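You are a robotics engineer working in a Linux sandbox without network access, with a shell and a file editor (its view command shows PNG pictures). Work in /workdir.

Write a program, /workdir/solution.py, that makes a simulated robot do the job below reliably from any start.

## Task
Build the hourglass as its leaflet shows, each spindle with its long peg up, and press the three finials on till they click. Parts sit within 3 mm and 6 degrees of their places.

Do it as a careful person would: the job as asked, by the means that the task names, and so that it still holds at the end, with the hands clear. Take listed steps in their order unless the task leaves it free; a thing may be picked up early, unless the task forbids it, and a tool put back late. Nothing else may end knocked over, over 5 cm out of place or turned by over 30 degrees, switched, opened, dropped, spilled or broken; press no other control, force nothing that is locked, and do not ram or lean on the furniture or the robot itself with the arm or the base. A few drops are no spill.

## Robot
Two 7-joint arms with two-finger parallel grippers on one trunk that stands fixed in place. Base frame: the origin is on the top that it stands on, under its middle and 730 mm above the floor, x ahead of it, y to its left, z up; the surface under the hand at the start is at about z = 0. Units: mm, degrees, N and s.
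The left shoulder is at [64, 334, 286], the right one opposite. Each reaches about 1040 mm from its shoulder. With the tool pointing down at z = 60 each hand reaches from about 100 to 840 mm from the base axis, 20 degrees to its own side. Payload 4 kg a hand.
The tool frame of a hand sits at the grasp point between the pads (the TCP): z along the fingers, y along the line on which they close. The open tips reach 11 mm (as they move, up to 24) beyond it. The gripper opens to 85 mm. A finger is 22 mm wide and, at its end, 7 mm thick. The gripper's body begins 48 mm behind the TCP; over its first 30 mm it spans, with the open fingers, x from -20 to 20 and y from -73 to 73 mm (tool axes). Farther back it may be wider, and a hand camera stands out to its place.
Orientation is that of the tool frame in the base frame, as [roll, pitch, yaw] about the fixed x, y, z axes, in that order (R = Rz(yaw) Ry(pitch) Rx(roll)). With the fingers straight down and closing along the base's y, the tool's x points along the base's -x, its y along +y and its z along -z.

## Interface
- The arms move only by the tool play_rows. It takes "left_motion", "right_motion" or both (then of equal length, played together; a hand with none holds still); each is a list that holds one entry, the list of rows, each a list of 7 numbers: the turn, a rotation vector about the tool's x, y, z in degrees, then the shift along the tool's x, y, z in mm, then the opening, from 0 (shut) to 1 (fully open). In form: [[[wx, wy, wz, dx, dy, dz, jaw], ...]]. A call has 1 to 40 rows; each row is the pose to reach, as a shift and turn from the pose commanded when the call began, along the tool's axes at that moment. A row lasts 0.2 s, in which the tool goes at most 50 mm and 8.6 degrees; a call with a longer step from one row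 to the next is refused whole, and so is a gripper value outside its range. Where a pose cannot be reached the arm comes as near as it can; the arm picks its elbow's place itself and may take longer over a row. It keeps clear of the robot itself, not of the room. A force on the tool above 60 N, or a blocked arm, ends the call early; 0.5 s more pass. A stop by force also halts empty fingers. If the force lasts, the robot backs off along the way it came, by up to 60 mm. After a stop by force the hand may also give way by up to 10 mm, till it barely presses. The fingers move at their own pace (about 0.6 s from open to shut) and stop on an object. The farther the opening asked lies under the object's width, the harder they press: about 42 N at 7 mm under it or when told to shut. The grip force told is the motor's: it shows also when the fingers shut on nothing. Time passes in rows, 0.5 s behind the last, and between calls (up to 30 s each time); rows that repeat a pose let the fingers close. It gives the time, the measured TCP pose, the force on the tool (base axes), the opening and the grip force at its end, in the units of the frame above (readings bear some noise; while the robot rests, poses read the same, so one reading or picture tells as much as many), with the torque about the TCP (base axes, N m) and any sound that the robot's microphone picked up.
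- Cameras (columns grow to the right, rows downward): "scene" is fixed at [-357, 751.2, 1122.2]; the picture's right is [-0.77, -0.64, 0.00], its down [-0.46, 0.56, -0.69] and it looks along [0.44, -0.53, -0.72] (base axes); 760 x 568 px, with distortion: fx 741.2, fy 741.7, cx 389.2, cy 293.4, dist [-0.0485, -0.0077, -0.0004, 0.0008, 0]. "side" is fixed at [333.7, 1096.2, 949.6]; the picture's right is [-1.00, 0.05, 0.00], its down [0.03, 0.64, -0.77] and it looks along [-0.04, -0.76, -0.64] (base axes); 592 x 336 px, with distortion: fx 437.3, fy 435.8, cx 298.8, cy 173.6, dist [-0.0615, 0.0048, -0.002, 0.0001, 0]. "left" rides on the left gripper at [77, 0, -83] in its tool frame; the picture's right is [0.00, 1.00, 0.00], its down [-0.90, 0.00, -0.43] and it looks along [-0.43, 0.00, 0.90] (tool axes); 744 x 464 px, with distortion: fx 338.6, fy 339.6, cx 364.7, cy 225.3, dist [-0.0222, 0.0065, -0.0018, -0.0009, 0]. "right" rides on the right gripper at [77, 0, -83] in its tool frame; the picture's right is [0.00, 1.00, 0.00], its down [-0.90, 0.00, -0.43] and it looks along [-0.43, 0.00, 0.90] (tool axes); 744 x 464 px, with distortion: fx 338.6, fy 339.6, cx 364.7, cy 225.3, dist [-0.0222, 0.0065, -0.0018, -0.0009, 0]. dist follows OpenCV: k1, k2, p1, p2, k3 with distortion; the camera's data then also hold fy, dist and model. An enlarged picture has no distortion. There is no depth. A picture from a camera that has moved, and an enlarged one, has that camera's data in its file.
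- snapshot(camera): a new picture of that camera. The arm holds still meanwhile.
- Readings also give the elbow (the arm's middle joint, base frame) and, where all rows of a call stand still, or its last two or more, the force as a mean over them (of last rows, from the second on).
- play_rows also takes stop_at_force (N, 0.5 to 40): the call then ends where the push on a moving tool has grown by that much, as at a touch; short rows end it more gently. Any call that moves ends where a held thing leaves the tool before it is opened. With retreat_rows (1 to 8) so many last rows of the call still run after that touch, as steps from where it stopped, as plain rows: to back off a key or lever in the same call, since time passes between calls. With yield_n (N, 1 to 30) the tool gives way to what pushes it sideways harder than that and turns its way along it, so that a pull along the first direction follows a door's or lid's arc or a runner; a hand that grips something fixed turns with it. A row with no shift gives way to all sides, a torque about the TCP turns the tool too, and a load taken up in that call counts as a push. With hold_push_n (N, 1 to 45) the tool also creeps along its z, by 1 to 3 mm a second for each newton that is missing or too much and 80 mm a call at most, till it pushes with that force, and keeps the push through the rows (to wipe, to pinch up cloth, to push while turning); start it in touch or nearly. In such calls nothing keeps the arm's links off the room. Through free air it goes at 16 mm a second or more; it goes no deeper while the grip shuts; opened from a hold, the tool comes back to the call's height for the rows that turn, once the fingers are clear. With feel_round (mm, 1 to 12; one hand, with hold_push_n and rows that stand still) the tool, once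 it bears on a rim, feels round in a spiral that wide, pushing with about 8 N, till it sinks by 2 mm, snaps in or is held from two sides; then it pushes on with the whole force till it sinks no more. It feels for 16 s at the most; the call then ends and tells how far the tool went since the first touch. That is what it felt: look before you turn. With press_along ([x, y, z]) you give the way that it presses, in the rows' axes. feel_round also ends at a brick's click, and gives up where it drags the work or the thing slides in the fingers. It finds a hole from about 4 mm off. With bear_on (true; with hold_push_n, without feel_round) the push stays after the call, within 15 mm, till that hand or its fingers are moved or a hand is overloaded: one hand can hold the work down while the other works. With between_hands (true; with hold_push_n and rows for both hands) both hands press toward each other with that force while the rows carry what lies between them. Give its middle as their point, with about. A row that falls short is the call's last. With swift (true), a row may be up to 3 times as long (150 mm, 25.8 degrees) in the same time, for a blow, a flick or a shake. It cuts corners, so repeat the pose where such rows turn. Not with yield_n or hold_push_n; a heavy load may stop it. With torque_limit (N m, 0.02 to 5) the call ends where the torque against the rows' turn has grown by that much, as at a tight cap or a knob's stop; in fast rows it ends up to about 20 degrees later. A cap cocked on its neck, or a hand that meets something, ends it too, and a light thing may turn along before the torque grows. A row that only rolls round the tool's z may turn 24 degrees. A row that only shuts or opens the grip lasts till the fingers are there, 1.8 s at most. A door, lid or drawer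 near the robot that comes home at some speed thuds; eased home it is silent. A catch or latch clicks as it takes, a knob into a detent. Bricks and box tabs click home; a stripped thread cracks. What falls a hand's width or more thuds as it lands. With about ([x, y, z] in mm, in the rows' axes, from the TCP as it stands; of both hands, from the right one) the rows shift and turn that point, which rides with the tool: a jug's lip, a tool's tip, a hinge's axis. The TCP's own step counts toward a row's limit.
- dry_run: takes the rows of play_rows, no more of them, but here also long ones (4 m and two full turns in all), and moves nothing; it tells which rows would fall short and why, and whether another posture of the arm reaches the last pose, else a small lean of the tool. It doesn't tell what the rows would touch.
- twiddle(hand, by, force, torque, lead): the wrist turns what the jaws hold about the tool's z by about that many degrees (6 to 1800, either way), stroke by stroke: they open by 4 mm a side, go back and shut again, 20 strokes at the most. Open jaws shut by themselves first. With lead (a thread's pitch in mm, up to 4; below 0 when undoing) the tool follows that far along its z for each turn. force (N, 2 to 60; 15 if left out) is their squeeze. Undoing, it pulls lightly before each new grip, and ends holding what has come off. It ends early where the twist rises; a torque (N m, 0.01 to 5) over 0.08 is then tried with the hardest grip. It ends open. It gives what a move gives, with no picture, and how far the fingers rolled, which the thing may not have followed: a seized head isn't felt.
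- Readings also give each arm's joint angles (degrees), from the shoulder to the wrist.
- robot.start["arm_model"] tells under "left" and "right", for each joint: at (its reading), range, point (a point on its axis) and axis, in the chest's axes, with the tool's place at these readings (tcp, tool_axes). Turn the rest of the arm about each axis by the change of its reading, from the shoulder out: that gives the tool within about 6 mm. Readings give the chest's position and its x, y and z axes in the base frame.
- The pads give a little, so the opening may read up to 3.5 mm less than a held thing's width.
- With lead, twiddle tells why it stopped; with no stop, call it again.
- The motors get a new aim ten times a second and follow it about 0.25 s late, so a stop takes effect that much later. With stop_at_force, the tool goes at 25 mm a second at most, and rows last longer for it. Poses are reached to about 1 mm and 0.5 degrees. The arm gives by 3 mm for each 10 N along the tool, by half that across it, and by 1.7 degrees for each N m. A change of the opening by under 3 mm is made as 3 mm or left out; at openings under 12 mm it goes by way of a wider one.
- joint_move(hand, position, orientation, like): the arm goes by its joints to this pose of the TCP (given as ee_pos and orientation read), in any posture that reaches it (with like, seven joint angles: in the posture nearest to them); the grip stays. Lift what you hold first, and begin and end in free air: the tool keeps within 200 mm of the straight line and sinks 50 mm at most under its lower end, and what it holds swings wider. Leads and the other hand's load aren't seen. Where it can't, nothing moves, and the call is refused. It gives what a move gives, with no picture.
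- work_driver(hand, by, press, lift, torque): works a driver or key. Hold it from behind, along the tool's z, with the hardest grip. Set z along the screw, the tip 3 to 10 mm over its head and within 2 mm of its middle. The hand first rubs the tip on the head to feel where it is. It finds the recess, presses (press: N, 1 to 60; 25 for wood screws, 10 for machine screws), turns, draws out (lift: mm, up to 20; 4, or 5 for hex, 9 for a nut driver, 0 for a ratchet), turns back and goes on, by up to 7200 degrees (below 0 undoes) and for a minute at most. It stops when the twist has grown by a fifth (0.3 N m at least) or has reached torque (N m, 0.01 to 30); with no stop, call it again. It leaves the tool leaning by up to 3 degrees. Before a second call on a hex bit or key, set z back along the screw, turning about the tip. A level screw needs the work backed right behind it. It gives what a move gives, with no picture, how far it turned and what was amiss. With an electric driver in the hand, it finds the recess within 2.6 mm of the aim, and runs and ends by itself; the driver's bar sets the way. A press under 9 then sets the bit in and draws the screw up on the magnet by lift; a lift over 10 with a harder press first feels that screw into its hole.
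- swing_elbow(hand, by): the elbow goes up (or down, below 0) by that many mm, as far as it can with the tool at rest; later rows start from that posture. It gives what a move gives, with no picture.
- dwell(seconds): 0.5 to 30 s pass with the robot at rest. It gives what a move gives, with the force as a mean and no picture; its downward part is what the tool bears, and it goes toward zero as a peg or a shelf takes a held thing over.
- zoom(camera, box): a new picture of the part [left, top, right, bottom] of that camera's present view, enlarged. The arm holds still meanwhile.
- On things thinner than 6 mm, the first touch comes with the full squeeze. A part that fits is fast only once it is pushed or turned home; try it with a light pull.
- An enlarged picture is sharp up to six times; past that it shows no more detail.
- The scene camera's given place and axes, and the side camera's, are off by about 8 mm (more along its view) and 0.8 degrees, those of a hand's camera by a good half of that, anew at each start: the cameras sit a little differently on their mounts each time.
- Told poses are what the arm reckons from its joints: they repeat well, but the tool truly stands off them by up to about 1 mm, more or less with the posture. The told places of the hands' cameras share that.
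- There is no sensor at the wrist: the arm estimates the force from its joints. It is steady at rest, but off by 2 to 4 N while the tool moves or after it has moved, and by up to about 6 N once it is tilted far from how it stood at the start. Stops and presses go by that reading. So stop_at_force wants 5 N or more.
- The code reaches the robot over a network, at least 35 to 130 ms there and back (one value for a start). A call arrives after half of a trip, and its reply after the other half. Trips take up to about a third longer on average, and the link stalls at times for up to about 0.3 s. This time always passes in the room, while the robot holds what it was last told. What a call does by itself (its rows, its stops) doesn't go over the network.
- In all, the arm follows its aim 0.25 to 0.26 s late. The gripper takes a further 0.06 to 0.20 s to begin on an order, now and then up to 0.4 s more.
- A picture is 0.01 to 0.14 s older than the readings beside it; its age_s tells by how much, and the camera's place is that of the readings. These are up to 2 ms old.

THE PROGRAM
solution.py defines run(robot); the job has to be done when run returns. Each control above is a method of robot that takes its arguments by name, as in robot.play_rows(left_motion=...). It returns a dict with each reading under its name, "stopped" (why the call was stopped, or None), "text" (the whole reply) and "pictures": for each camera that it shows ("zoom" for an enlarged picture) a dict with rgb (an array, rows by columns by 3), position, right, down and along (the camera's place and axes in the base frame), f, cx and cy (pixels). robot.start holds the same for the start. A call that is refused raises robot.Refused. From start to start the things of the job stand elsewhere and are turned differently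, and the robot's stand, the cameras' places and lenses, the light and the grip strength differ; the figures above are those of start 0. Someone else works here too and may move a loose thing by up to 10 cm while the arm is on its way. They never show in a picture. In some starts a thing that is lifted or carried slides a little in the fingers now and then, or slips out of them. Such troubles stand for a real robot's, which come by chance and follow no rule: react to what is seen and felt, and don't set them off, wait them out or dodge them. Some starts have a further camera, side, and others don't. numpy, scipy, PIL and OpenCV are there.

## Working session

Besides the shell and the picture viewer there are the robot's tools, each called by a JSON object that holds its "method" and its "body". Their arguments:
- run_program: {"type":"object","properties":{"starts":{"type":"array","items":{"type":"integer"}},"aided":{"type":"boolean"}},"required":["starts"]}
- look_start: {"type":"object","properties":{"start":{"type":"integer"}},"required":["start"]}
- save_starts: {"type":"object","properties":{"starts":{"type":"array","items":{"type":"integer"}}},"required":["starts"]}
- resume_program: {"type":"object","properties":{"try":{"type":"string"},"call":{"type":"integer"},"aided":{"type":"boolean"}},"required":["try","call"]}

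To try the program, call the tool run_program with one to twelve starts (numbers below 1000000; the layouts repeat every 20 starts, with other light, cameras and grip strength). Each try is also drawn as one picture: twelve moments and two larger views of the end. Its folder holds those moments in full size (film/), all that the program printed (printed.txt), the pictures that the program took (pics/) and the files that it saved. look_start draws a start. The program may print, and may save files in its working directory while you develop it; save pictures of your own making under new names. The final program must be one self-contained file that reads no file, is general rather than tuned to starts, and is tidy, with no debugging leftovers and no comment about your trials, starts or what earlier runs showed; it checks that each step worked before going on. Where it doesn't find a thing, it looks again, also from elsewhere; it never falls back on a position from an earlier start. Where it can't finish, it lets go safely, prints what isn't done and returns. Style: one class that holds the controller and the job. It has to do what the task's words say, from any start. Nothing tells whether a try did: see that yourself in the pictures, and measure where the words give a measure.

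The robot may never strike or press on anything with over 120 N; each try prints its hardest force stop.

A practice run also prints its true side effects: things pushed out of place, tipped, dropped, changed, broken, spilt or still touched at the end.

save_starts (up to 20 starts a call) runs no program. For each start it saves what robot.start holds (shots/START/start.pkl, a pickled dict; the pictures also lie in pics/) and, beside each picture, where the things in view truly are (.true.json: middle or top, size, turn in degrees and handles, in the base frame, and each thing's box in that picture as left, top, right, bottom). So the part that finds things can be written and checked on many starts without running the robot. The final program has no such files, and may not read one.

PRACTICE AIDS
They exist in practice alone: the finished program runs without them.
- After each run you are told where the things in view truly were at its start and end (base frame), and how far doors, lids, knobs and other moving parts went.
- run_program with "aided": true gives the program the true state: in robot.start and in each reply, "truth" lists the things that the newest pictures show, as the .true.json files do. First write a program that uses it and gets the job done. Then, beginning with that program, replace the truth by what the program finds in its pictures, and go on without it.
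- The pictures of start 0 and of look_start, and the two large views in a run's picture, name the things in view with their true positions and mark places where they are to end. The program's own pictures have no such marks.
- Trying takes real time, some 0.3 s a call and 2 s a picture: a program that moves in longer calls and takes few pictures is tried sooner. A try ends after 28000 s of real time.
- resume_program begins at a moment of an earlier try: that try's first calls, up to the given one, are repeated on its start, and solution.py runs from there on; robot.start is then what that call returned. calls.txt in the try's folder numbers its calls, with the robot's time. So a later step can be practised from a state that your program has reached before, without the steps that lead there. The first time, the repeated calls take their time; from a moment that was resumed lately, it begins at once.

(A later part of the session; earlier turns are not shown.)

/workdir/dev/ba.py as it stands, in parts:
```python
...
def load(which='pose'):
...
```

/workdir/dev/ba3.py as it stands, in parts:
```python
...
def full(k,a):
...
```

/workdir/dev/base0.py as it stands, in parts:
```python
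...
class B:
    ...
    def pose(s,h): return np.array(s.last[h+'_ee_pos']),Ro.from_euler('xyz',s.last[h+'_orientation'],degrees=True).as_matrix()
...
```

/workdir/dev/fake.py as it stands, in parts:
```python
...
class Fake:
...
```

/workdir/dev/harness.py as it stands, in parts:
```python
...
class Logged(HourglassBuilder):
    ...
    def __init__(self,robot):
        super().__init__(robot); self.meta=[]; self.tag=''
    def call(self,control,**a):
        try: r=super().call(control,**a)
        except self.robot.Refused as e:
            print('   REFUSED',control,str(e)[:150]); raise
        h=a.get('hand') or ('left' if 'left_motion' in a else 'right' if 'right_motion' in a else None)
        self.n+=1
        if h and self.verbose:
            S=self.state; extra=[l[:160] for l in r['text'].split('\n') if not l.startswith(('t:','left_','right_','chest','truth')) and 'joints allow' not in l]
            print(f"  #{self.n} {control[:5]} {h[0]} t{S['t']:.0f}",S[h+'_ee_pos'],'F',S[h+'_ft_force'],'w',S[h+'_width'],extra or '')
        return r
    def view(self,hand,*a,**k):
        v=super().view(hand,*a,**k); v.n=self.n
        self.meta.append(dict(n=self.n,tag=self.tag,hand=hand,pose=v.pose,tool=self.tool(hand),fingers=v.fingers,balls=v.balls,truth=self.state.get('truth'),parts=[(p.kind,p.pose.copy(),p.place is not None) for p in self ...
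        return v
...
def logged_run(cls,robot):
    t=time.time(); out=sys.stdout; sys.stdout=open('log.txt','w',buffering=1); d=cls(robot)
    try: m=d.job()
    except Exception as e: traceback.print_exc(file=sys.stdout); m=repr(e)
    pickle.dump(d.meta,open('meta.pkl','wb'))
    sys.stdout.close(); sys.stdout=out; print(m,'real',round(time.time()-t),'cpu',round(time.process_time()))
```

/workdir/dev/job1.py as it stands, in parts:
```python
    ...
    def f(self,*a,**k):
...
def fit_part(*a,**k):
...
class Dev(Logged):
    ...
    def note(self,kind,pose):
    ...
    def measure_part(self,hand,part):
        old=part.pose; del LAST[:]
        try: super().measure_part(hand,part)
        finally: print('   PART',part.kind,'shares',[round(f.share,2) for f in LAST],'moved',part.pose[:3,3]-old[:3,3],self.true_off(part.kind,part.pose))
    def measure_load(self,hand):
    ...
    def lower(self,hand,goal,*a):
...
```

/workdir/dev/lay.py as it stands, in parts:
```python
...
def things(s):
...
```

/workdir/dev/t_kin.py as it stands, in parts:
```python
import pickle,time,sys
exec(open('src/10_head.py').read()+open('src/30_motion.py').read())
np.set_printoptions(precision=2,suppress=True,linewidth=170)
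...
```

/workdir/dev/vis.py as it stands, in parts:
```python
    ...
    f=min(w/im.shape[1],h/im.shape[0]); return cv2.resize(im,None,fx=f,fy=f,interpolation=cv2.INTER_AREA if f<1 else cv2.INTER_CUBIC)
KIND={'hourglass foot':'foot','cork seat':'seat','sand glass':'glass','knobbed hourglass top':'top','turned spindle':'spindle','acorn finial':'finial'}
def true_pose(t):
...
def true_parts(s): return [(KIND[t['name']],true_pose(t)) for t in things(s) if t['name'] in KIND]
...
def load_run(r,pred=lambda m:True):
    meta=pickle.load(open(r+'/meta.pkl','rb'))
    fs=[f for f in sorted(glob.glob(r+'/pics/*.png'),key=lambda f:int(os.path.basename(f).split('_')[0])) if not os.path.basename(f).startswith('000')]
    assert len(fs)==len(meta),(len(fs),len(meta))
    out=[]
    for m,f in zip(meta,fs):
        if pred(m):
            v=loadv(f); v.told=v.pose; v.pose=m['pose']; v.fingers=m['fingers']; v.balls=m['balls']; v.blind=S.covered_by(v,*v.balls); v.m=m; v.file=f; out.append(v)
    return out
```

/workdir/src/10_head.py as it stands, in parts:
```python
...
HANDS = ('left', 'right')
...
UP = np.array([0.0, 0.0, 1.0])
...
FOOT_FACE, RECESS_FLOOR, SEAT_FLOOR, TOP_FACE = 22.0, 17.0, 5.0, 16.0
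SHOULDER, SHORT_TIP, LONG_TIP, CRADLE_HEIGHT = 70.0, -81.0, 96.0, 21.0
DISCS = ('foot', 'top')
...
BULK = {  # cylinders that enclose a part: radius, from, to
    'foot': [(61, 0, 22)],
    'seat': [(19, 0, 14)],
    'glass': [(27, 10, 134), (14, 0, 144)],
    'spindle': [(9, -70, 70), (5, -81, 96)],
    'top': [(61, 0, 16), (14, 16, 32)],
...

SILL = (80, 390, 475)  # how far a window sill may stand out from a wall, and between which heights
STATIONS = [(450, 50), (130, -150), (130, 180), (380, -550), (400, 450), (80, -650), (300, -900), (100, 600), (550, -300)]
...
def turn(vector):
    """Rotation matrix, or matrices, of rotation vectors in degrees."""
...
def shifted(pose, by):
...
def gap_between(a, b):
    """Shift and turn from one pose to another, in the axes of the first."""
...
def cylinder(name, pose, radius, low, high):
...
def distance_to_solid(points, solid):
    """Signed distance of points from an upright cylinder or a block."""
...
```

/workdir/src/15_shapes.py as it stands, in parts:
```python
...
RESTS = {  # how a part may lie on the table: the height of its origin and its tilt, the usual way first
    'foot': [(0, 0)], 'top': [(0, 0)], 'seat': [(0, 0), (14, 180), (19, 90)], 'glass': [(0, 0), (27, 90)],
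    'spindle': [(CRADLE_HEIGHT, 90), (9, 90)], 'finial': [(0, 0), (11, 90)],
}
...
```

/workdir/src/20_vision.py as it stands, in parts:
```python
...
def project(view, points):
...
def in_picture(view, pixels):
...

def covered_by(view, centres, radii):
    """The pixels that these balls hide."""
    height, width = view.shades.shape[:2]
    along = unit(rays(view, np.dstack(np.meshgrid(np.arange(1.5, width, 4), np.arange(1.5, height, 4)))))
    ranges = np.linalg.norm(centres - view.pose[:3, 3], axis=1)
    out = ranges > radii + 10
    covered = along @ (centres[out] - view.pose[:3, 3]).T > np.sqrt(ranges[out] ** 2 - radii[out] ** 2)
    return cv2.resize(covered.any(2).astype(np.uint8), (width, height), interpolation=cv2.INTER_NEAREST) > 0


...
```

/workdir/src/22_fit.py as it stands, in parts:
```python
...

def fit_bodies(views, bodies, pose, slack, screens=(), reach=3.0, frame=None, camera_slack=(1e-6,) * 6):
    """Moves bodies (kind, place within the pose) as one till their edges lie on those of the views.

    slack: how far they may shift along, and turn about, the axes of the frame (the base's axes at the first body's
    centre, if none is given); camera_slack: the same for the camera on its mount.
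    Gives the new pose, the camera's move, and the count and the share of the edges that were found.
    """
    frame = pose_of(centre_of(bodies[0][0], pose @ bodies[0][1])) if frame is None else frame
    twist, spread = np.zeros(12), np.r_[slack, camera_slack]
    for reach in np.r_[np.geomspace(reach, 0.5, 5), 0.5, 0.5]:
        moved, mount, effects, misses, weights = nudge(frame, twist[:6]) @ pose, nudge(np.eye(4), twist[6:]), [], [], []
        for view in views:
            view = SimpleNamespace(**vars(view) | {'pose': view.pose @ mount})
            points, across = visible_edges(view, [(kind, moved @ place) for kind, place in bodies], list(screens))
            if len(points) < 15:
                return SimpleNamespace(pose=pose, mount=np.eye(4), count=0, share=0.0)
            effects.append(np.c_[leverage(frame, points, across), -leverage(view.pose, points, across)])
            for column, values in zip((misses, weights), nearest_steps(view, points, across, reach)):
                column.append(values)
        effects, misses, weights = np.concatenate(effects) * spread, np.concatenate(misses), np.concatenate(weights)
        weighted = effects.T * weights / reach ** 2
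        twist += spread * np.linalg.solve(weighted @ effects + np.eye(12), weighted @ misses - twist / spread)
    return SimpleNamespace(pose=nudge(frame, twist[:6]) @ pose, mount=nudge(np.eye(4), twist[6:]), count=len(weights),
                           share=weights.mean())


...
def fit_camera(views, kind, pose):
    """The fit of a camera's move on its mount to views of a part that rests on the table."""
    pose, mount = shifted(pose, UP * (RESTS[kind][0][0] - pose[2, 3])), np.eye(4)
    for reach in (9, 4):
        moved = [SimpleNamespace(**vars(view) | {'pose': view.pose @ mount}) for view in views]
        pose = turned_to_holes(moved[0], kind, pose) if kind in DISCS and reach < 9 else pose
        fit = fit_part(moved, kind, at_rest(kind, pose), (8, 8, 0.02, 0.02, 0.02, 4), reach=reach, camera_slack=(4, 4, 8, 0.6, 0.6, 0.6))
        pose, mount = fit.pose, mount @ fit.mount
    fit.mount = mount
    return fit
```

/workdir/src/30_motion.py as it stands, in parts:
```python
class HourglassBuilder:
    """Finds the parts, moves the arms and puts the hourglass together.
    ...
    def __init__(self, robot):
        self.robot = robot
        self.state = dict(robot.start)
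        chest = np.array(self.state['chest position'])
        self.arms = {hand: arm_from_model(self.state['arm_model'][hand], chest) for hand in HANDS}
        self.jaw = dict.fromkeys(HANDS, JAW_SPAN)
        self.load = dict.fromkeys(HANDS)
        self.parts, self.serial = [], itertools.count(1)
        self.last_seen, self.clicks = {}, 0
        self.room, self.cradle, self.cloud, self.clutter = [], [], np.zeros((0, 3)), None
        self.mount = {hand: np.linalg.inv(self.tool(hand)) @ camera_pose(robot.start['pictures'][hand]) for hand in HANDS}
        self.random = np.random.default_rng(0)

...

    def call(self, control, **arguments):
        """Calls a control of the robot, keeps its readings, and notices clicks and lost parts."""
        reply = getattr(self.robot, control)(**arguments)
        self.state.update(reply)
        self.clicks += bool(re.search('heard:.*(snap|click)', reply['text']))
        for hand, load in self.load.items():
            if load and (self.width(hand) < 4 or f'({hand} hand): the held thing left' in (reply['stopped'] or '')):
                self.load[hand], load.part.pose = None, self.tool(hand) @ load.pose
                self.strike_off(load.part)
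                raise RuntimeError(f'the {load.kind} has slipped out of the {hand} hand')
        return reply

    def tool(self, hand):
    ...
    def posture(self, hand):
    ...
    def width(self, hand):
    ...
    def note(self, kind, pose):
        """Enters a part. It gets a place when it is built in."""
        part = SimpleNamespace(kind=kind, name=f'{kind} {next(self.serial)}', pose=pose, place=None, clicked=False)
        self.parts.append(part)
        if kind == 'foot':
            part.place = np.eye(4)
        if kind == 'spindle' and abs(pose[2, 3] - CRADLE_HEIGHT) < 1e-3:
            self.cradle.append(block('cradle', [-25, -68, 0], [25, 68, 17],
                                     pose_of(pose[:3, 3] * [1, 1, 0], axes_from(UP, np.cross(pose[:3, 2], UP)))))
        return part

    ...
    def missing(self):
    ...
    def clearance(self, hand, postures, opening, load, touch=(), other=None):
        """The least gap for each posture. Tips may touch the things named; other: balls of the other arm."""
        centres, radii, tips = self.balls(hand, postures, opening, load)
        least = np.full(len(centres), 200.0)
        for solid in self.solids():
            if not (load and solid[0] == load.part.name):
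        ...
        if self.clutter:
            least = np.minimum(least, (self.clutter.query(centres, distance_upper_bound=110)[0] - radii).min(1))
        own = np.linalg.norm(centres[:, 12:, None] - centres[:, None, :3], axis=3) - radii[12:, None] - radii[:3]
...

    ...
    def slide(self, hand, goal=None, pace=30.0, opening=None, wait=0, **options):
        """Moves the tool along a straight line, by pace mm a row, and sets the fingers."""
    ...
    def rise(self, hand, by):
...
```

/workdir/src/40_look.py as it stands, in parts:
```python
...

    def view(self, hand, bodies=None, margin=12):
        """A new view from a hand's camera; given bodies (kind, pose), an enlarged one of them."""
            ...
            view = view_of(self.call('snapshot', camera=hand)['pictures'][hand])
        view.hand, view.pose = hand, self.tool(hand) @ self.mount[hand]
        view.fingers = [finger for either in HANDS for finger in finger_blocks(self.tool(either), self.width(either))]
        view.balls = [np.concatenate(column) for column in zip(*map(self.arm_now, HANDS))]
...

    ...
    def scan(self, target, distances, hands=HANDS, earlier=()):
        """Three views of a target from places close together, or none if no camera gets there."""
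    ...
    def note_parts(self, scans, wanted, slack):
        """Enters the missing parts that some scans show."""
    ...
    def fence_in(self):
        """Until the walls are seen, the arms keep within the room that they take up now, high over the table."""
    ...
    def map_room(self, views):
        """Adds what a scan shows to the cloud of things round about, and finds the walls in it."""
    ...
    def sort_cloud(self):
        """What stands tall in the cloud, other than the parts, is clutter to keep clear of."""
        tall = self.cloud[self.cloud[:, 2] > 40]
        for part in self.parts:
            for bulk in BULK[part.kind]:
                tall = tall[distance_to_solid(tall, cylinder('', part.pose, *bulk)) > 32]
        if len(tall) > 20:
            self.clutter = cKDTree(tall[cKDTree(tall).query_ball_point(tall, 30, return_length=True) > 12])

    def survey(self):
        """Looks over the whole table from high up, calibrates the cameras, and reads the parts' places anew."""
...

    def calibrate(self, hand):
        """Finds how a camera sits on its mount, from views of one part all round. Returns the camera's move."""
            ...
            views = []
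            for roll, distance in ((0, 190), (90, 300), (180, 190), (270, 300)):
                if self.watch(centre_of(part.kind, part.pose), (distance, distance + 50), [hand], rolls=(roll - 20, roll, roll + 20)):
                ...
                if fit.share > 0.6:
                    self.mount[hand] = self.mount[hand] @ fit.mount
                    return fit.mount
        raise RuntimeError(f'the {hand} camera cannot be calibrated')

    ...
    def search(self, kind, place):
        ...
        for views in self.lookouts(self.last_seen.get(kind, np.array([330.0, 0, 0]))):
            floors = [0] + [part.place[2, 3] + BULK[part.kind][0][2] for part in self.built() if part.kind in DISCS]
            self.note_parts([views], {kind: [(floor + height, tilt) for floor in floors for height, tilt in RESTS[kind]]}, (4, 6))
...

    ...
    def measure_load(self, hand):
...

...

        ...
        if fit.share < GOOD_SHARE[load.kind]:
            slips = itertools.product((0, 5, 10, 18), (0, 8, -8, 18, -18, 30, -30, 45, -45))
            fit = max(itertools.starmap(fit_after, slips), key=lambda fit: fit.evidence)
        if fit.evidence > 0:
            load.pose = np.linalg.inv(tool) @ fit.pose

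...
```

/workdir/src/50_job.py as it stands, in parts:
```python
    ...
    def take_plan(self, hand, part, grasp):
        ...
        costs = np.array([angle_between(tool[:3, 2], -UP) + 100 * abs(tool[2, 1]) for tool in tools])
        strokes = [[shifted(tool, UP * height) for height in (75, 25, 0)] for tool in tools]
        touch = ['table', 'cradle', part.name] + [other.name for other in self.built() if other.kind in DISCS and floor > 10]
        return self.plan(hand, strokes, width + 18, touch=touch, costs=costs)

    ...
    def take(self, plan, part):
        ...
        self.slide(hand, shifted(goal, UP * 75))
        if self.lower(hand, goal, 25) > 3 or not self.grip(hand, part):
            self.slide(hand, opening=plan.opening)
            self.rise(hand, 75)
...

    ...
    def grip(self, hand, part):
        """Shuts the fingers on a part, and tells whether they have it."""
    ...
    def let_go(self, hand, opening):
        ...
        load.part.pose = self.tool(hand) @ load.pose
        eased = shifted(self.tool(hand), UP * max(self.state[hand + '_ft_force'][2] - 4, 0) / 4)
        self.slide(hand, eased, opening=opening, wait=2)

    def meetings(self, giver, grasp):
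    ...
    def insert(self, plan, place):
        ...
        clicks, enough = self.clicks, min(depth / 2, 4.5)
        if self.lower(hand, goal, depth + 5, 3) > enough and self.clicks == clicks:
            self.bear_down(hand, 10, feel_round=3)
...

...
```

```bash
cd /workdir && export OMP_NUM_THREADS=1 && cat > dev/t2.py <<'EOF'
from vis import *
from fake import Fake
r='runs/011_start0'
V=load_run(r,lambda m:m['tag']=='')
b=S.HourglassBuilder(Fake(S,0))
for k,p in true_parts(0): b.note(k,p)
for i in range(0,len(V),3): b.map_room(V[i:i+3])
P=b.clutter.data
im=np.full((700,1400,3),255,np.uint8)
def px(p,o): return (int(700-(p[1])*.45)-350+o,int(600-p[0]*.45))
for p in P[np.argsort(P[:,2])]:
    c=tuple(int(x) for x in cv2.applyColorMap(np.uint8([[min(p[2]/1.6,255)]]),cv2.COLORMAP_JET)[0,0]); cv2.circle(im,px(p,0),2,c,-1)
    if 400<p[0]<680 and -600<p[1]<100: cv2.circle(im,(int(900-p[1]*.9),int(600-p[2]*.9)),2,c,-1)
box=[np.array([558,-257,0])+S.turn([0,0,-89])@[x,y,0] for x,y in((-210,-96),(210,-96),(210,96),(-210,96))]
cv2.polylines(im,[np.array([px(p,0) for p in box])],True,(0,0,0))
cv2.rectangle(im,(int(900+47*.9),600),(int(900+467*.9),int(600-265*.9)),(0,0,0))
cv2.imwrite('v/a.png',im); print([ (s[0],s[1][:3,3]) for s in b.room])
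EOF
python dev/t2.py | cut -c1-400
```

```text
[('wall', array([  -41.84, -2397.13,  1000.  ])), ('wall', array([  -41.19, -2359.64,   432.5 ])), ('wall', array([2349.64,  -41.01, 1000.  ])), ('wall', array([2312.15,  -40.36,  432.5 ])), ('wall', array([  45.4 , 2601.23, 1000.  ])), ('wall', array([  44.75, 2563.73,  432.5 ]))]
```

View /workdir/v/a.png

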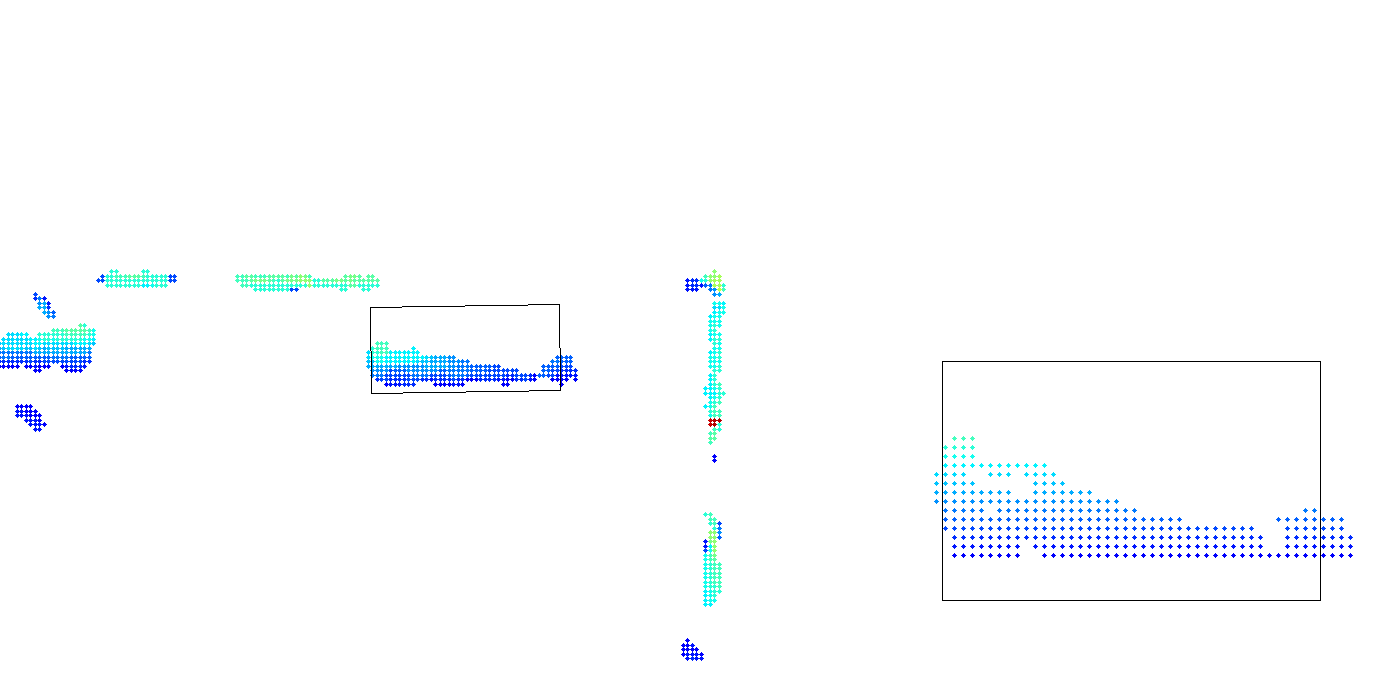

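```bash
cd /workdir && cat > dev/t3.py <<'EOF'
from vis import *
W=330;ims=[]
for s in range(20):
    im=np.full((230,W,3),255,np.uint8)
    px=lambda p:(int(W/2-p[1]*.15),int(190-p[0]*.15))
    for t in things(s):
        c=np.array(t['centre']); k=KIND.get(t['name'])
        col={'foot':(0,0,255),'top':(0,120,255),'glass':(255,0,0),'seat':(0,200,200),'finial':(255,0,255),'spindle':(0,160,0),None:(0,0,0)}[k]
        a,b=np.array(t['size'][:2])/2
        if k=='spindle': b=88
        cv2.polylines(im,[np.array([px(c+S.turn([0,0,t['yaw']])@[x,y,0]) for x,y in((-a,-b),(a,-b),(a,b),(-a,b))])],True,col)
        if not k and 'cradle' not in t['name']: print(s,t['name'],t['centre'],t['size'],t['yaw'],end=' | ')
    print()
    for y in(-334,0,334): cv2.circle(im,px([64 if y else 0,y]),7,(128,128,128),-1)
    cv2.putText(im,str(s),(5,20),0,.6,(0,0,0)); cv2.rectangle(im,(0,0),(W-1,229),(200,200,200)); ims.append(im)
cv2.imwrite('v/a.png',np.vstack([np.hstack(ims[i:i+4]) for i in range(0,20,4)]))
EOF
python dev/t3.py | sed 's/\.0//g;s/hourglass //g'
```

```text
0 leaflet [558, -257, 133] [420, 193, 265] -89 | 
1 leaflet [623, -284, 133] [420, 193, 265] -90 | 
2 turned bowl [435, 720, 28] [123, 123, 56] -90 | 2 chuck leaflet [634, 790, 133] [420, 193, 265] -90 | 2 leaflet [634, -210, 133] [420, 193, 265] -90 | 
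3 chuck leaflet [534, 740, 133] [420, 193, 265] -90 | 3 leaflet [521, -269, 133] [420, 193, 265] -90 | 3 turned bowl [335, 670, 28] [123, 123, 56] -90 | 
4 leaflet [634, -310, 133] [420, 193, 265] -90 | 4 turned bowl [435, 620, 28] [123, 123, 56] -90 | 
5 leaflet [633, -5, 133] [420, 193, 265] -90 | 
6 leaflet [590, -221, 133] [420, 193, 265] -85 | 6 turned bowl [435, 770, 28] [123, 123, 56] -90 | 
7 leaflet [564, -466, 133] [420, 193, 265] -89 | 
8 leaflet [637, -81, 133] [420, 193, 265] -38 | 
9 leaflet [411, -684, 133] [420, 193, 265] -104 | 
10 leaflet [648, -69, 133] [420, 193, 265] -49 | 

12 leaflet [622, -61, 133] [420, 193, 265] -45 | 
13 leaflet [605, -286, 133] [420, 193, 265] -94 | 
14 leaflet [628, -684, 133] [420, 193, 265] -89 | 14 turned bowl [435, 270, 28] [123, 123, 56] -90 | 
15 leaflet [469, -347, 133] [420, 193, 265] -81 | 
16 leaflet [534, -360, 133] [420, 193, 265] -90 | 
17 leaflet [584, -260, 133] [420, 193, 265] -90 | 
18 leaflet [626, -268, 133] [420, 193, 265] -88 | 
19 leaflet [619, -269, 133] [420, 193, 265] -91 | 
```

View /workdir/v/a.png

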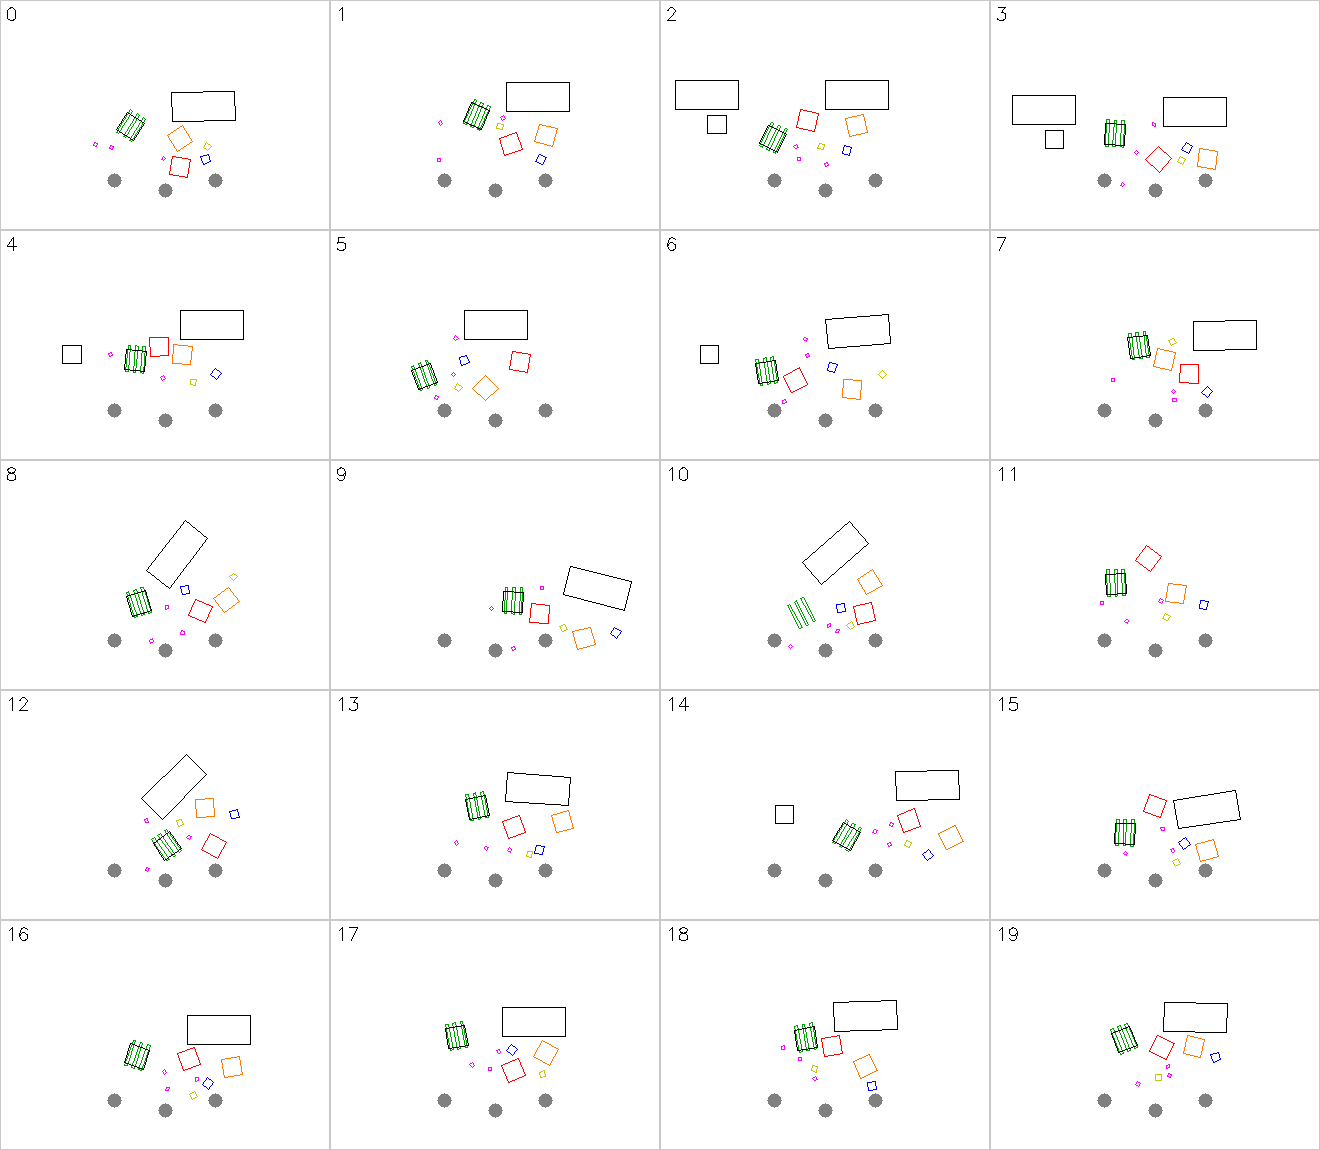

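```bash
cd /workdir && python - <<'EOF'
import re
def sub(f,a,b,n=1):
    s=open(f).read(); assert s.count(a)>=1,(f,a); open(f,'w').write(s.replace(a,b) if n==0 else s.replace(a,b,n))
F='src/22_fit.py'
sub(F,"reach=3.0, frame=None, camera_slack=(1e-6,) * 6):","reach=3.0, frame=None):")
sub(F,"""    centre, if none is given); camera_slack: the same for the camera on its mount.""","""    centre, if none is given). The views tell the same of the camera on its mount.""")
sub(F,"np.r_[slack, camera_slack]","np.r_[slack, views[0].slack]")
sub(F,", reach=reach, camera_slack=(4, 4, 8, 0.6, 0.6, 0.6))",", reach=reach)")
sub(F,"""    pose, mount = shifted(pose, UP * (RESTS[kind][0][0] - pose[2, 3])), np.eye(4)
""","""    mount = np.eye(4)
""")
F='src/10_head.py'
sub(F,"SILL = (80","MOUNT_SLACK = np.array([4, 4, 8, 0.6, 0.6, 0.6])  # how far a camera may be off its told place, till it is calibrated\nSILL = (80")
sub(F,"SHOULDER, SHORT_TIP, LONG_TIP, CRADLE_HEIGHT = 70.0, -81.0, 96.0, 21.0","SHOULDER, SHORT_TIP, LONG_TIP, CRADLE_HEIGHT, CRADLE_FLOOR = 70.0, -81.0, 96.0, 21.0, 4.0")
F='src/30_motion.py'
sub(F,"        self.random = np","        self.mount_slack = dict.fromkeys(HANDS, MOUNT_SLACK)\n        self.random = np")
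sub(F,"place=None, clicked=False)","place=None, clicked=False, misses=[])")
sub(F,"distance_upper_bound=110)[0] - radii).min(1))","distance_upper_bound=120)[0] - radii).min(1) - 8)")
F='src/40_look.py'
sub(F,"        view.hand, view.pose = hand, self.tool(hand) @ self.mount[hand]\n","        view.hand, view.pose, view.slack = hand, self.tool(hand) @ self.mount[hand], self.mount_slack[hand]\n")
sub(F,"""        tall = self.cloud[self.cloud[:, 2] > 40]
        for part in self.parts:
            for bulk in BULK[part.kind]:
                tall = tall[distance_to_solid(tall, cylinder('', part.pose, *bulk)) > 32]
""","""        for part in self.parts:
            for bulk in BULK[part.kind]:
                self.cloud = self.cloud[distance_to_solid(self.cloud, cylinder('', part.pose, *bulk)) > 32]
        tall = self.cloud[self.cloud[:, 2] > 40]
""")
s=open(F).read()
a=s.index("    def survey(self):"); b=s.index("    def calibrate(")
s=s[:a]+'''    def unexplored(self, scans):
        """A spot next to clutter that no scan has shown, if there is one."""
        spots = self.clutter.data if self.clutter else np.zeros((0, 3))
        for solid in self.room:
            if solid[0] == 'wall':
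                spots = spots[distance_to_solid(spots, solid) > 40]
        spots = np.concatenate([spots + step for step in 80 * np.r_[np.eye(3), -np.eye(3)[:2]]])
        spots = spots[(spots[:, 2] < 330) & (np.linalg.norm(spots, axis=1) < 950)]
        for views in scans:
            spots = spots[~np.all([shows(view, spots) for view in views], 0)]
        return spots[cKDTree(spots).query_ball_point(spots, 150, return_length=True).argmax()] if len(spots) > 60 else None

    def stations(self, scans):
        """Places to scan, with the hands to do it: below each hand, round the table, then what is left to see."""
        for hand in HANDS:
            yield self.tool(hand)[:3, 3] * [1, 1, 0] + [80, 0, 0], [hand]
        for number, (x, y) in enumerate(STATIONS):
            if number < 5 or self.missing():
                yield np.array([x, y, 0.0]), HANDS
        for _ in range(4):
            if (spot := self.unexplored(scans)) is not None:
                yield spot, HANDS

    def survey(self):
        """Looks over the whole table from high up, calibrates the cameras, and reads the parts' places anew."""
        self.fence_in()
        usual, scans = {kind: rests[:1] for kind, rests in RESTS.items()}, []
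        for target, hands in self.stations(scans):
            if views := self.scan(target, (480, 580, 680), hands):
                scans.append(views)
                self.map_room(views)
                self.note_parts([views], {kind: usual[kind] for kind in self.missing()}, (0.5, 0.1))
        self.room = [solid for solid in self.room if solid[0] != 'unknown']
        self.sort_cloud()
        moves = {hand: self.calibrate(hand) for hand in HANDS}
        for view in itertools.chain(*scans):
            view.pose, view.slack = view.pose @ moves[view.hand], self.mount_slack[view.hand]
        self.parts, self.cradle = [], []
        self.note_parts(scans, usual, (0.5, 0.1))
        self.sort_cloud()

'''+s[b:]
open(F,'w').write(s)
sub(F,"((0, 190), (90, 300), (180, 190), (270, 300))","((0, 160), (90, 290), (180, 160), (270, 290))")
sub(F,"                    self.mount[hand] = self.mount[hand] @ fit.mount\n","                    self.mount[hand], self.mount_slack[hand] = self.mount[hand] @ fit.mount, MOUNT_SLACK / 1000\n")
sub(F,"floors = [0] + [part","floors = [0, CRADLE_FLOOR] + [part")
sub(F,"""            slips = itertools.product((0, 5, 10, 18), (0, 8, -8, 18, -18, 30, -30, 45, -45))
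            fit = max(itertools.starmap(fit_after, slips), key=lambda fit: fit.evidence)
""","""            slips = itertools.product((0, -5, 5, 10, 18), (0, 8, -8, 18, -18, 30, -30, 45, -45))
            fit = max(itertools.starmap(fit_after, slips), key=lambda fit: fit.evidence)
            fit = fit_part(views, load.kind, fit.pose, slack, frame=pads)
""")
sub('src/20_vision.py',"def covered_by(",'''def shows(view, points):
    """Whether a view takes in each point, clear of the robot."""
    pixels = project(view, points)
    inside = in_picture(view, pixels)
    inside[inside] = ~view.blind[tuple(pixels[inside].astype(int).T[::-1])]
    return inside


def covered_by(''')
F='src/50_job.py'
sub(F,"""        strokes = [[shifted(tool, UP * height) for height in (75, 25, 0)] for tool in tools]
""","""        for missed in part.misses:
            costs += [3 * max(60 - np.linalg.norm(gap_between(missed, tool)[1]), 0) for tool in tools]
        strokes = [[shifted(tool, UP * height) for height in (75, 25, 0)] for tool in tools]
""")
sub(F,"""        if self.lower(hand, goal, 25) > 3 or not self.grip(hand, part):
""","""        if self.lower(hand, goal, 25) > 12 or not self.grip(hand, part):
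            part.misses.append(goal)
""")
sub(F,"""        eased = shifted(self.tool(hand), UP * max(self.state[hand + '_ft_force'][2] - 4, 0) / 4)
        self.slide(hand, eased, opening=opening, wait=2)
""","""        if (push := self.state[hand + '_ft_force'][2]) > 5:
            self.rise(hand, 0.3 * (push - 2))
        self.slide(hand, opening=opening, wait=2)
""")
sub(F,"self.lower(hand, goal, depth + 5, 3)","self.lower(hand, goal, depth + 5, 6)")

F='dev/harness.py'
s=open(F).read(); a=s.index("    def call("); b=s.index("    def view(")
s=s[:a]+'''    def call(self,control,**a):
        h=a.get('hand') or ('left' if 'left_motion' in a else 'right' if 'right_motion' in a else None); t=time.time(); q0=h and self.posture(h); w0=h and self.width(h)
        try: return super().call(control,**a)
        except self.robot.Refused as e:
            print('   REFUSED',control,str(e)[:150]); h=None; self.n-=1; raise
        finally:
            self.n+=1; S=self.state; self.real[control]=self.real.get(control,0)+time.time()-t
            if h:
                self.n+=0; self.moves.append((self.n,control,h,q0,self.posture(h),max(w0,self.width(h)),S['t']))
                extra=[l[:110] for l in S['text'].split('\\n') if not l.startswith(('t:','left_','right_','chest','truth')) and 'joints allow' not in l]
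                print(f"  #{self.n} {control[:1]}{h[0]} t{S['t']:.0f}",*S[h+'_ee_pos'],'F',*S[h+'_ft_force'],'w',S[h+'_width'],f'({time.time()-t:.0f}s)',*extra)
'''+s[b:]
s=s.replace("self.meta=[]; self.tag=''","self.meta=[]; self.tag=''; self.real={}; self.moves=[]")
s=s.replace("pose=v.pose,tool=","pose=v.pose,slack=v.slack,tool=")
s=s.replace("    pickle.dump(d.meta,open('meta.pkl','wb'))","    pickle.dump(d.meta,open('meta.pkl','wb')); pickle.dump(dict(moves=d.moves,arms=d.arms,room=d.room,cloud=d.cloud,clutter=d.clutter and d.clutter.data),open('moves.pkl','wb')); print({k:round(v) for k,v in d.real.items()})")
open(F,'w').write(s)
sub('dev/vis.py',"v.told=v.pose; ","v.told=v.pose; v.slack=m.get('slack',S.MOUNT_SLACK/1000); ")
sub('dev/job1.py',"[round(f.share,2) for f in LAST]","*[f'{f.share:.2f}' for f in LAST]")
EOF
dev/build.sh dev/harness.py dev/job1.py && python -c "import solution"
```

```text
(no output)
```

{"method": "run_program", "body": {"starts": [1,4,8,11,13,14], "aided": true}}

```text
start 1: the program ran to its end; ended at 738 s after 373 calls; force stops 0; side effects: none; picture: runs/012_start1/film.png
truly, at the start (base frame, mm): hourglass foot middle [306.0, -104.0, 11.0], turned -72.0 degrees; cork seat middle [422.0, -34.0, 7.0], turned -101.0 degrees; sand glass middle [204.0, -306.0, 72.0], turned 153.0 degrees; knobbed hourglass top middle [364.0, -341.0, 16.0], turned 75.0 degrees; turned spindle middle [519.0, 166.0, 21.0], turned -113.0 degrees; turned spindle middle [500.0, 120.0, 21.0], turned -113.0 degrees; turned spindle middle [480.0, 74.0, 21.0], turned -113.0 degrees; acorn finial middle [481.0, -53.0, 13.0], turned -60.0 degrees; acorn finial middle [199.0, 375.0, 13.0], turned -94.0 degrees; acorn finial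 middle [446.0, 362.0, 13.0], turned -51.0 degrees; hourglass leaflet middle [623.0, -284.0, 133.0], turned -90.0 degrees; spindle cradle middle [493.0, 122.0, 9.0], turned -113.0 degrees
truly, at the end (base frame, mm): hourglass foot middle [306.0, -104.0, 11.0], turned -72.0 degrees; cork seat middle [306.0, -105.0, 24.0], turned -92.0 degrees; sand glass middle [306.0, -105.0, 94.0], turned 50.0 degrees; knobbed hourglass top middle [306.0, -105.0, 178.0], turned 169.0 degrees; turned spindle middle [349.0, -90.0, 100.0], turned 19.0 degrees; turned spindle middle [272.0, -75.0, 100.0], turned -41.0 degrees; turned spindle middle [297.0, -149.0, 100.0], turned -117.0 degrees; acorn finial middle [297.0, -149.0, 191.0], turned 20.0 degrees; acorn finial middle [273.0, -76.0, 191.0], turned 48.0 degrees; acorn finial middle [349.0, -90.0, 191.0], turned -34.0 degrees; hourglass leaflet middle [623.0, -284.0, 133.0], turned -90.0 degrees; turned bowl middle [435.0, 670.0, 28.0], turned -90.0 degrees
undone [] sim 738 calls 373 setbacks 1 real 1756 cpu 234

start 4: the program ran to its end; ended at 678 s after 342 calls; force stops 0; side effects: none; picture: runs/012_start4/film.png
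truly, at the start (base frame, mm): hourglass foot middle [488.0, 38.0, 11.0], turned 2.0 degrees; cork seat middle [253.0, -188.0, 7.0], turned 84.0 degrees; sand glass middle [307.0, -340.0, 72.0], turned -38.0 degrees; knobbed hourglass top middle [434.0, -114.0, 16.0], turned 175.0 degrees; turned spindle middle [410.0, 245.0, 21.0], turned -95.0 degrees; turned spindle middle [405.0, 195.0, 21.0], turned -95.0 degrees; turned spindle middle [401.0, 146.0, 21.0], turned -95.0 degrees; acorn finial middle [280.0, 14.0, 13.0], turned -150.0 degrees; acorn finial middle [436.0, 364.0, 13.0], turned 111.0 degrees; spindle cradle middle [398.0, 196.0, 9.0], turned -95.0 degrees; hourglass leaflet middle [634.0, -310.0, 133.0], turned -90.0 degrees; turned bowl middle [435.0, 620.0, 28.0], turned -90.0 degrees
truly, at the end (base frame, mm): hourglass foot middle [488.0, 38.0, 11.0], turned 2.0 degrees; cork seat middle [488.0, 38.0, 24.0], turned -58.0 degrees; sand glass middle [489.0, 38.0, 94.0], turned 52.0 degrees; knobbed hourglass top middle [488.0, 37.0, 178.0], turned -118.0 degrees; turned spindle middle [487.0, 83.0, 100.0], turned -89.0 degrees; turned spindle middle [528.0, 16.0, 100.0], turned 151.0 degrees; turned spindle middle [450.0, 14.0, 100.0], turned -148.0 degrees; acorn finial middle [487.0, 83.0, 191.0], turned -117.0 degrees; acorn finial middle [450.0, 14.0, 191.0], turned 178.0 degrees; acorn finial middle [528.0, 16.0, 191.0], turned -137.0 degrees; hourglass leaflet middle [634.0, -310.0, 133.0], turned -90.0 degrees; turned bowl middle [435.0, 620.0, 28.0], turned -90.0 degrees
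undone [] sim 678 calls 341 setbacks 0 real 1550 cpu 219

start 8: the program ran to its end; ended at 468 s after 175 calls; force stops 2, the hardest at 86 N; side effects: timer seat is still touched; picture: runs/012_start8/film.png
truly, at the start (base frame, mm): hourglass foot middle [260.0, -236.0, 11.0], turned 67.0 degrees; cork seat middle [487.0, -458.0, 7.0], turned 135.0 degrees; sand glass middle [399.0, -136.0, 72.0], turned 99.0 degrees; knobbed hourglass top middle [333.0, -409.0, 16.0], turned 127.0 degrees; turned spindle middle [303.0, 222.0, 21.0], turned -72.0 degrees; turned spindle middle [318.0, 174.0, 21.0], turned -72.0 degrees; turned spindle middle [333.0, 126.0, 21.0], turned -72.0 degrees; acorn finial middle [284.0, -13.0, 13.0], turned -178.0 degrees; acorn finial middle [116.0, -117.0, 13.0], turned 88.0 degrees; acorn finial middle [60.0, 89.0, 13.0], turned -65.0 degrees; hourglass leaflet middle [637.0, -81.0, 133.0], turned -38.0 degrees; spindle cradle middle [310.0, 172.0, 9.0], turned -72.0 degrees
truly, at the end (base frame, mm): hourglass foot middle [260.0, -236.0, 11.0], turned 67.0 degrees; cork seat middle [330.0, -426.0, 377.0], turned 136.0 degrees; sand glass middle [399.0, -136.0, 72.0], turned 99.0 degrees; knobbed hourglass top middle [333.0, -409.0, 16.0], turned 127.0 degrees; turned spindle middle [303.0, 222.0, 21.0], turned -72.0 degrees; turned spindle middle [318.0, 174.0, 21.0], turned -72.0 degrees; turned spindle middle [333.0, 126.0, 21.0], turned -72.0 degrees; acorn finial middle [284.0, -13.0, 13.0], turned -178.0 degrees; acorn finial middle [116.0, -117.0, 13.0], turned 88.0 degrees; acorn finial middle [60.0, 89.0, 13.0], turned -65.0 degrees; window handle middle [475.0, 343.0, 847.0], turned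 to 0.0 degrees (shut 0.0, open 90.0)
truly, parts that move: window handle turns from 0 (shut) to 90 (open) degrees: 0 at the start, 0 to 0 on the way, 0 at the end; window sash turns from 0 (shut) to 80 (open) degrees: 0 at the start, 0 to 0 on the way, 0 at the end
undone ['seat', 'glass', 'spindle', 'spindle', 'spindle', 'top', 'finial', 'finial', 'finial'] sim 468 calls 175 setbacks 19 real 1224 cpu 290

start 11: the program ran to its end; ended at 976 s after 352 calls; force stops 0; side effects: timer spindle is still touched; picture: runs/012_start11/film.png
truly, at the start (base frame, mm): hourglass foot middle [612.0, 44.0, 11.0], turned 143.0 degrees; cork seat middle [219.0, -76.0, 7.0], turned 61.0 degrees; sand glass middle [300.0, -325.0, 72.0], turned -11.0 degrees; knobbed hourglass top middle [377.0, -140.0, 16.0], turned -8.0 degrees; turned spindle middle [447.0, 309.0, 21.0], turned -88.0 degrees; turned spindle middle [448.0, 259.0, 21.0], turned -88.0 degrees; turned spindle middle [449.0, 209.0, 21.0], turned -88.0 degrees; acorn finial middle [328.0, -39.0, 13.0], turned 51.0 degrees; acorn finial middle [313.0, 352.0, 13.0], turned -94.0 degrees; acorn finial middle [193.0, 187.0, 13.0], turned -20.0 degrees; spindle cradle middle [440.0, 259.0, 9.0], turned -88.0 degrees
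truly, at the end (base frame, mm): hourglass foot middle [612.0, 44.0, 11.0], turned 143.0 degrees; cork seat middle [612.0, 44.0, 24.0], turned -174.0 degrees; sand glass middle [612.0, 45.0, 94.0], turned 96.0 degrees; knobbed hourglass top middle [377.0, -140.0, 16.0], turned -8.0 degrees; turned spindle middle [571.0, 245.0, 9.0], turned -11.0 degrees; turned spindle middle [440.0, -417.0, 338.0], turned -90.0 degrees; turned spindle middle [585.0, 8.0, 100.0], turned 54.0 degrees; acorn finial middle [328.0, -39.0, 13.0], turned 51.0 degrees; acorn finial middle [313.0, 352.0, 13.0], turned -94.0 degrees; acorn finial middle [193.0, 187.0, 13.0], turned -20.0 degrees; hourglass leaflet middle [602.0, -326.0, 133.0], turned -95.0 degrees; spindle cradle middle [440.0, 259.0, 9.0], turned -89.0 degrees; turned bowl middle [435.0, 670.0, 28.0], turned -90.0 degrees
undone ['spindle', 'spindle', 'top', 'finial', 'finial', 'finial'] sim 976 calls 352 setbacks 16 real 2233 cpu 489

start 13: the program ran to its end; ended at 1047 s after 559 calls; force stops 0; side effects: none; picture: runs/012_start13/film.png
truly, at the start (base frame, mm): hourglass foot middle [354.0, -126.0, 11.0], turned -70.0 degrees; cork seat middle [172.0, -230.0, 7.0], turned -96.0 degrees; sand glass middle [200.0, -296.0, 72.0], turned -100.0 degrees; knobbed hourglass top middle [389.0, -450.0, 16.0], turned 15.0 degrees; turned spindle middle [484.0, 168.0, 21.0], turned -79.0 degrees; turned spindle middle [493.0, 119.0, 21.0], turned -79.0 degrees; turned spindle middle [502.0, 70.0, 21.0], turned -79.0 degrees; acorn finial middle [201.0, -98.0, 13.0], turned -30.0 degrees; acorn finial middle [248.0, 258.0, 13.0], turned 129.0 degrees; acorn finial middle [211.0, 58.0, 13.0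], turned -35.0 degrees; hourglass leaflet middle [605.0, -286.0, 133.0], turned -94.0 degrees; spindle cradle middle [485.0, 118.0, 9.0], turned -79.0 degrees
truly, at the end (base frame, mm): hourglass foot middle [355.0, -124.0, 11.0], turned -71.0 degrees; cork seat middle [355.0, -124.0, 24.0], turned -53.0 degrees; sand glass middle [356.0, -124.0, 94.0], turned 157.0 degrees; knobbed hourglass top middle [355.0, -124.0, 178.0], turned 48.0 degrees; turned spindle middle [398.0, -110.0, 100.0], turned -161.0 degrees; turned spindle middle [321.0, -94.0, 100.0], turned -31.0 degrees; turned spindle middle [346.0, -168.0, 100.0], turned 79.0 degrees; acorn finial middle [322.0, -94.0, 191.0], turned -10.0 degrees; acorn finial middle [398.0, -110.0, 191.0], turned -177.0 degrees; acorn finial middle [346.0, -168.0, 191.0], turned 66.0 degrees; hourglass leaflet middle [605.0, -286.0, 133.0], turned -94.0 degrees; turned bowl middle [435.0, 570.0, 28.0], turned -90.0 degrees; chuck leaflet middle [634.0, 640.0, 133.0], turned -90.0 degrees; centring plug middle [280.0, 575.0, 13.0], turned -90.0 degrees
undone ['finial'] sim 1047 calls 557 setbacks 19 real 2564 cpu 301

start 14: the program ran to its end; ended at 735 s after 346 calls; force stops 0; side effects: none; picture: runs/012_start14/film.png
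truly, at the start (base frame, mm): hourglass foot middle [395.0, -559.0, 11.0], turned -69.0 degrees; cork seat middle [240.0, -552.0, 7.0], turned 156.0 degrees; sand glass middle [166.0, -688.0, 72.0], turned -49.0 degrees; knobbed hourglass top middle [284.0, -841.0, 16.0], turned -154.0 degrees; turned spindle middle [322.0, -105.0, 21.0], turned -121.0 degrees; turned spindle middle [296.0, -148.0, 21.0], turned -121.0 degrees; turned spindle middle [271.0, -191.0, 21.0], turned -121.0 degrees; acorn finial middle [235.0, -429.0, 13.0], turned -163.0 degrees; acorn finial middle [322.0, -333.0, 13.0], turned 66.0 degrees; acorn finial middle [369.0, -444.0, 13.0], turned -112.0 degrees; hourglass leaflet middle [628.0, -684.0, 133.0], turned -89.0 degrees; spindle cradle middle [290.0, -145.0, 9.0], turned -121.0 degrees; turned bowl middle [435.0, 270.0, 28.0], turned -90.0 degrees
truly, at the end (base frame, mm): hourglass foot middle [395.0, -559.0, 11.0], turned -69.0 degrees; cork seat middle [395.0, -559.0, 24.0], turned -169.0 degrees; sand glass middle [396.0, -559.0, 94.0], turned -10.0 degrees; knobbed hourglass top middle [395.0, -559.0, 178.0], turned -69.0 degrees; turned spindle middle [437.0, -543.0, 100.0], turned -161.0 degrees; turned spindle middle [360.0, -531.0, 100.0], turned -39.0 degrees; turned spindle middle [388.0, -604.0, 100.0], turned -101.0 degrees; acorn finial middle [388.0, -604.0, 191.0], turned -42.0 degrees; acorn finial middle [437.0, -543.0, 191.0], turned 101.0 degrees; acorn finial middle [360.0, -531.0, 191.0], turned -68.0 degrees; chuck leaflet middle [634.0, 340.0, 133.0], turned -90.0 degrees; turned bowl middle [435.0, 270.0, 28.0], turned -90.0 degrees; hourglass leaflet middle [628.0, -684.0, 133.0], turned -89.0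 degrees
undone [] sim 735 calls 346 setbacks 3 real 1555 cpu 253
```

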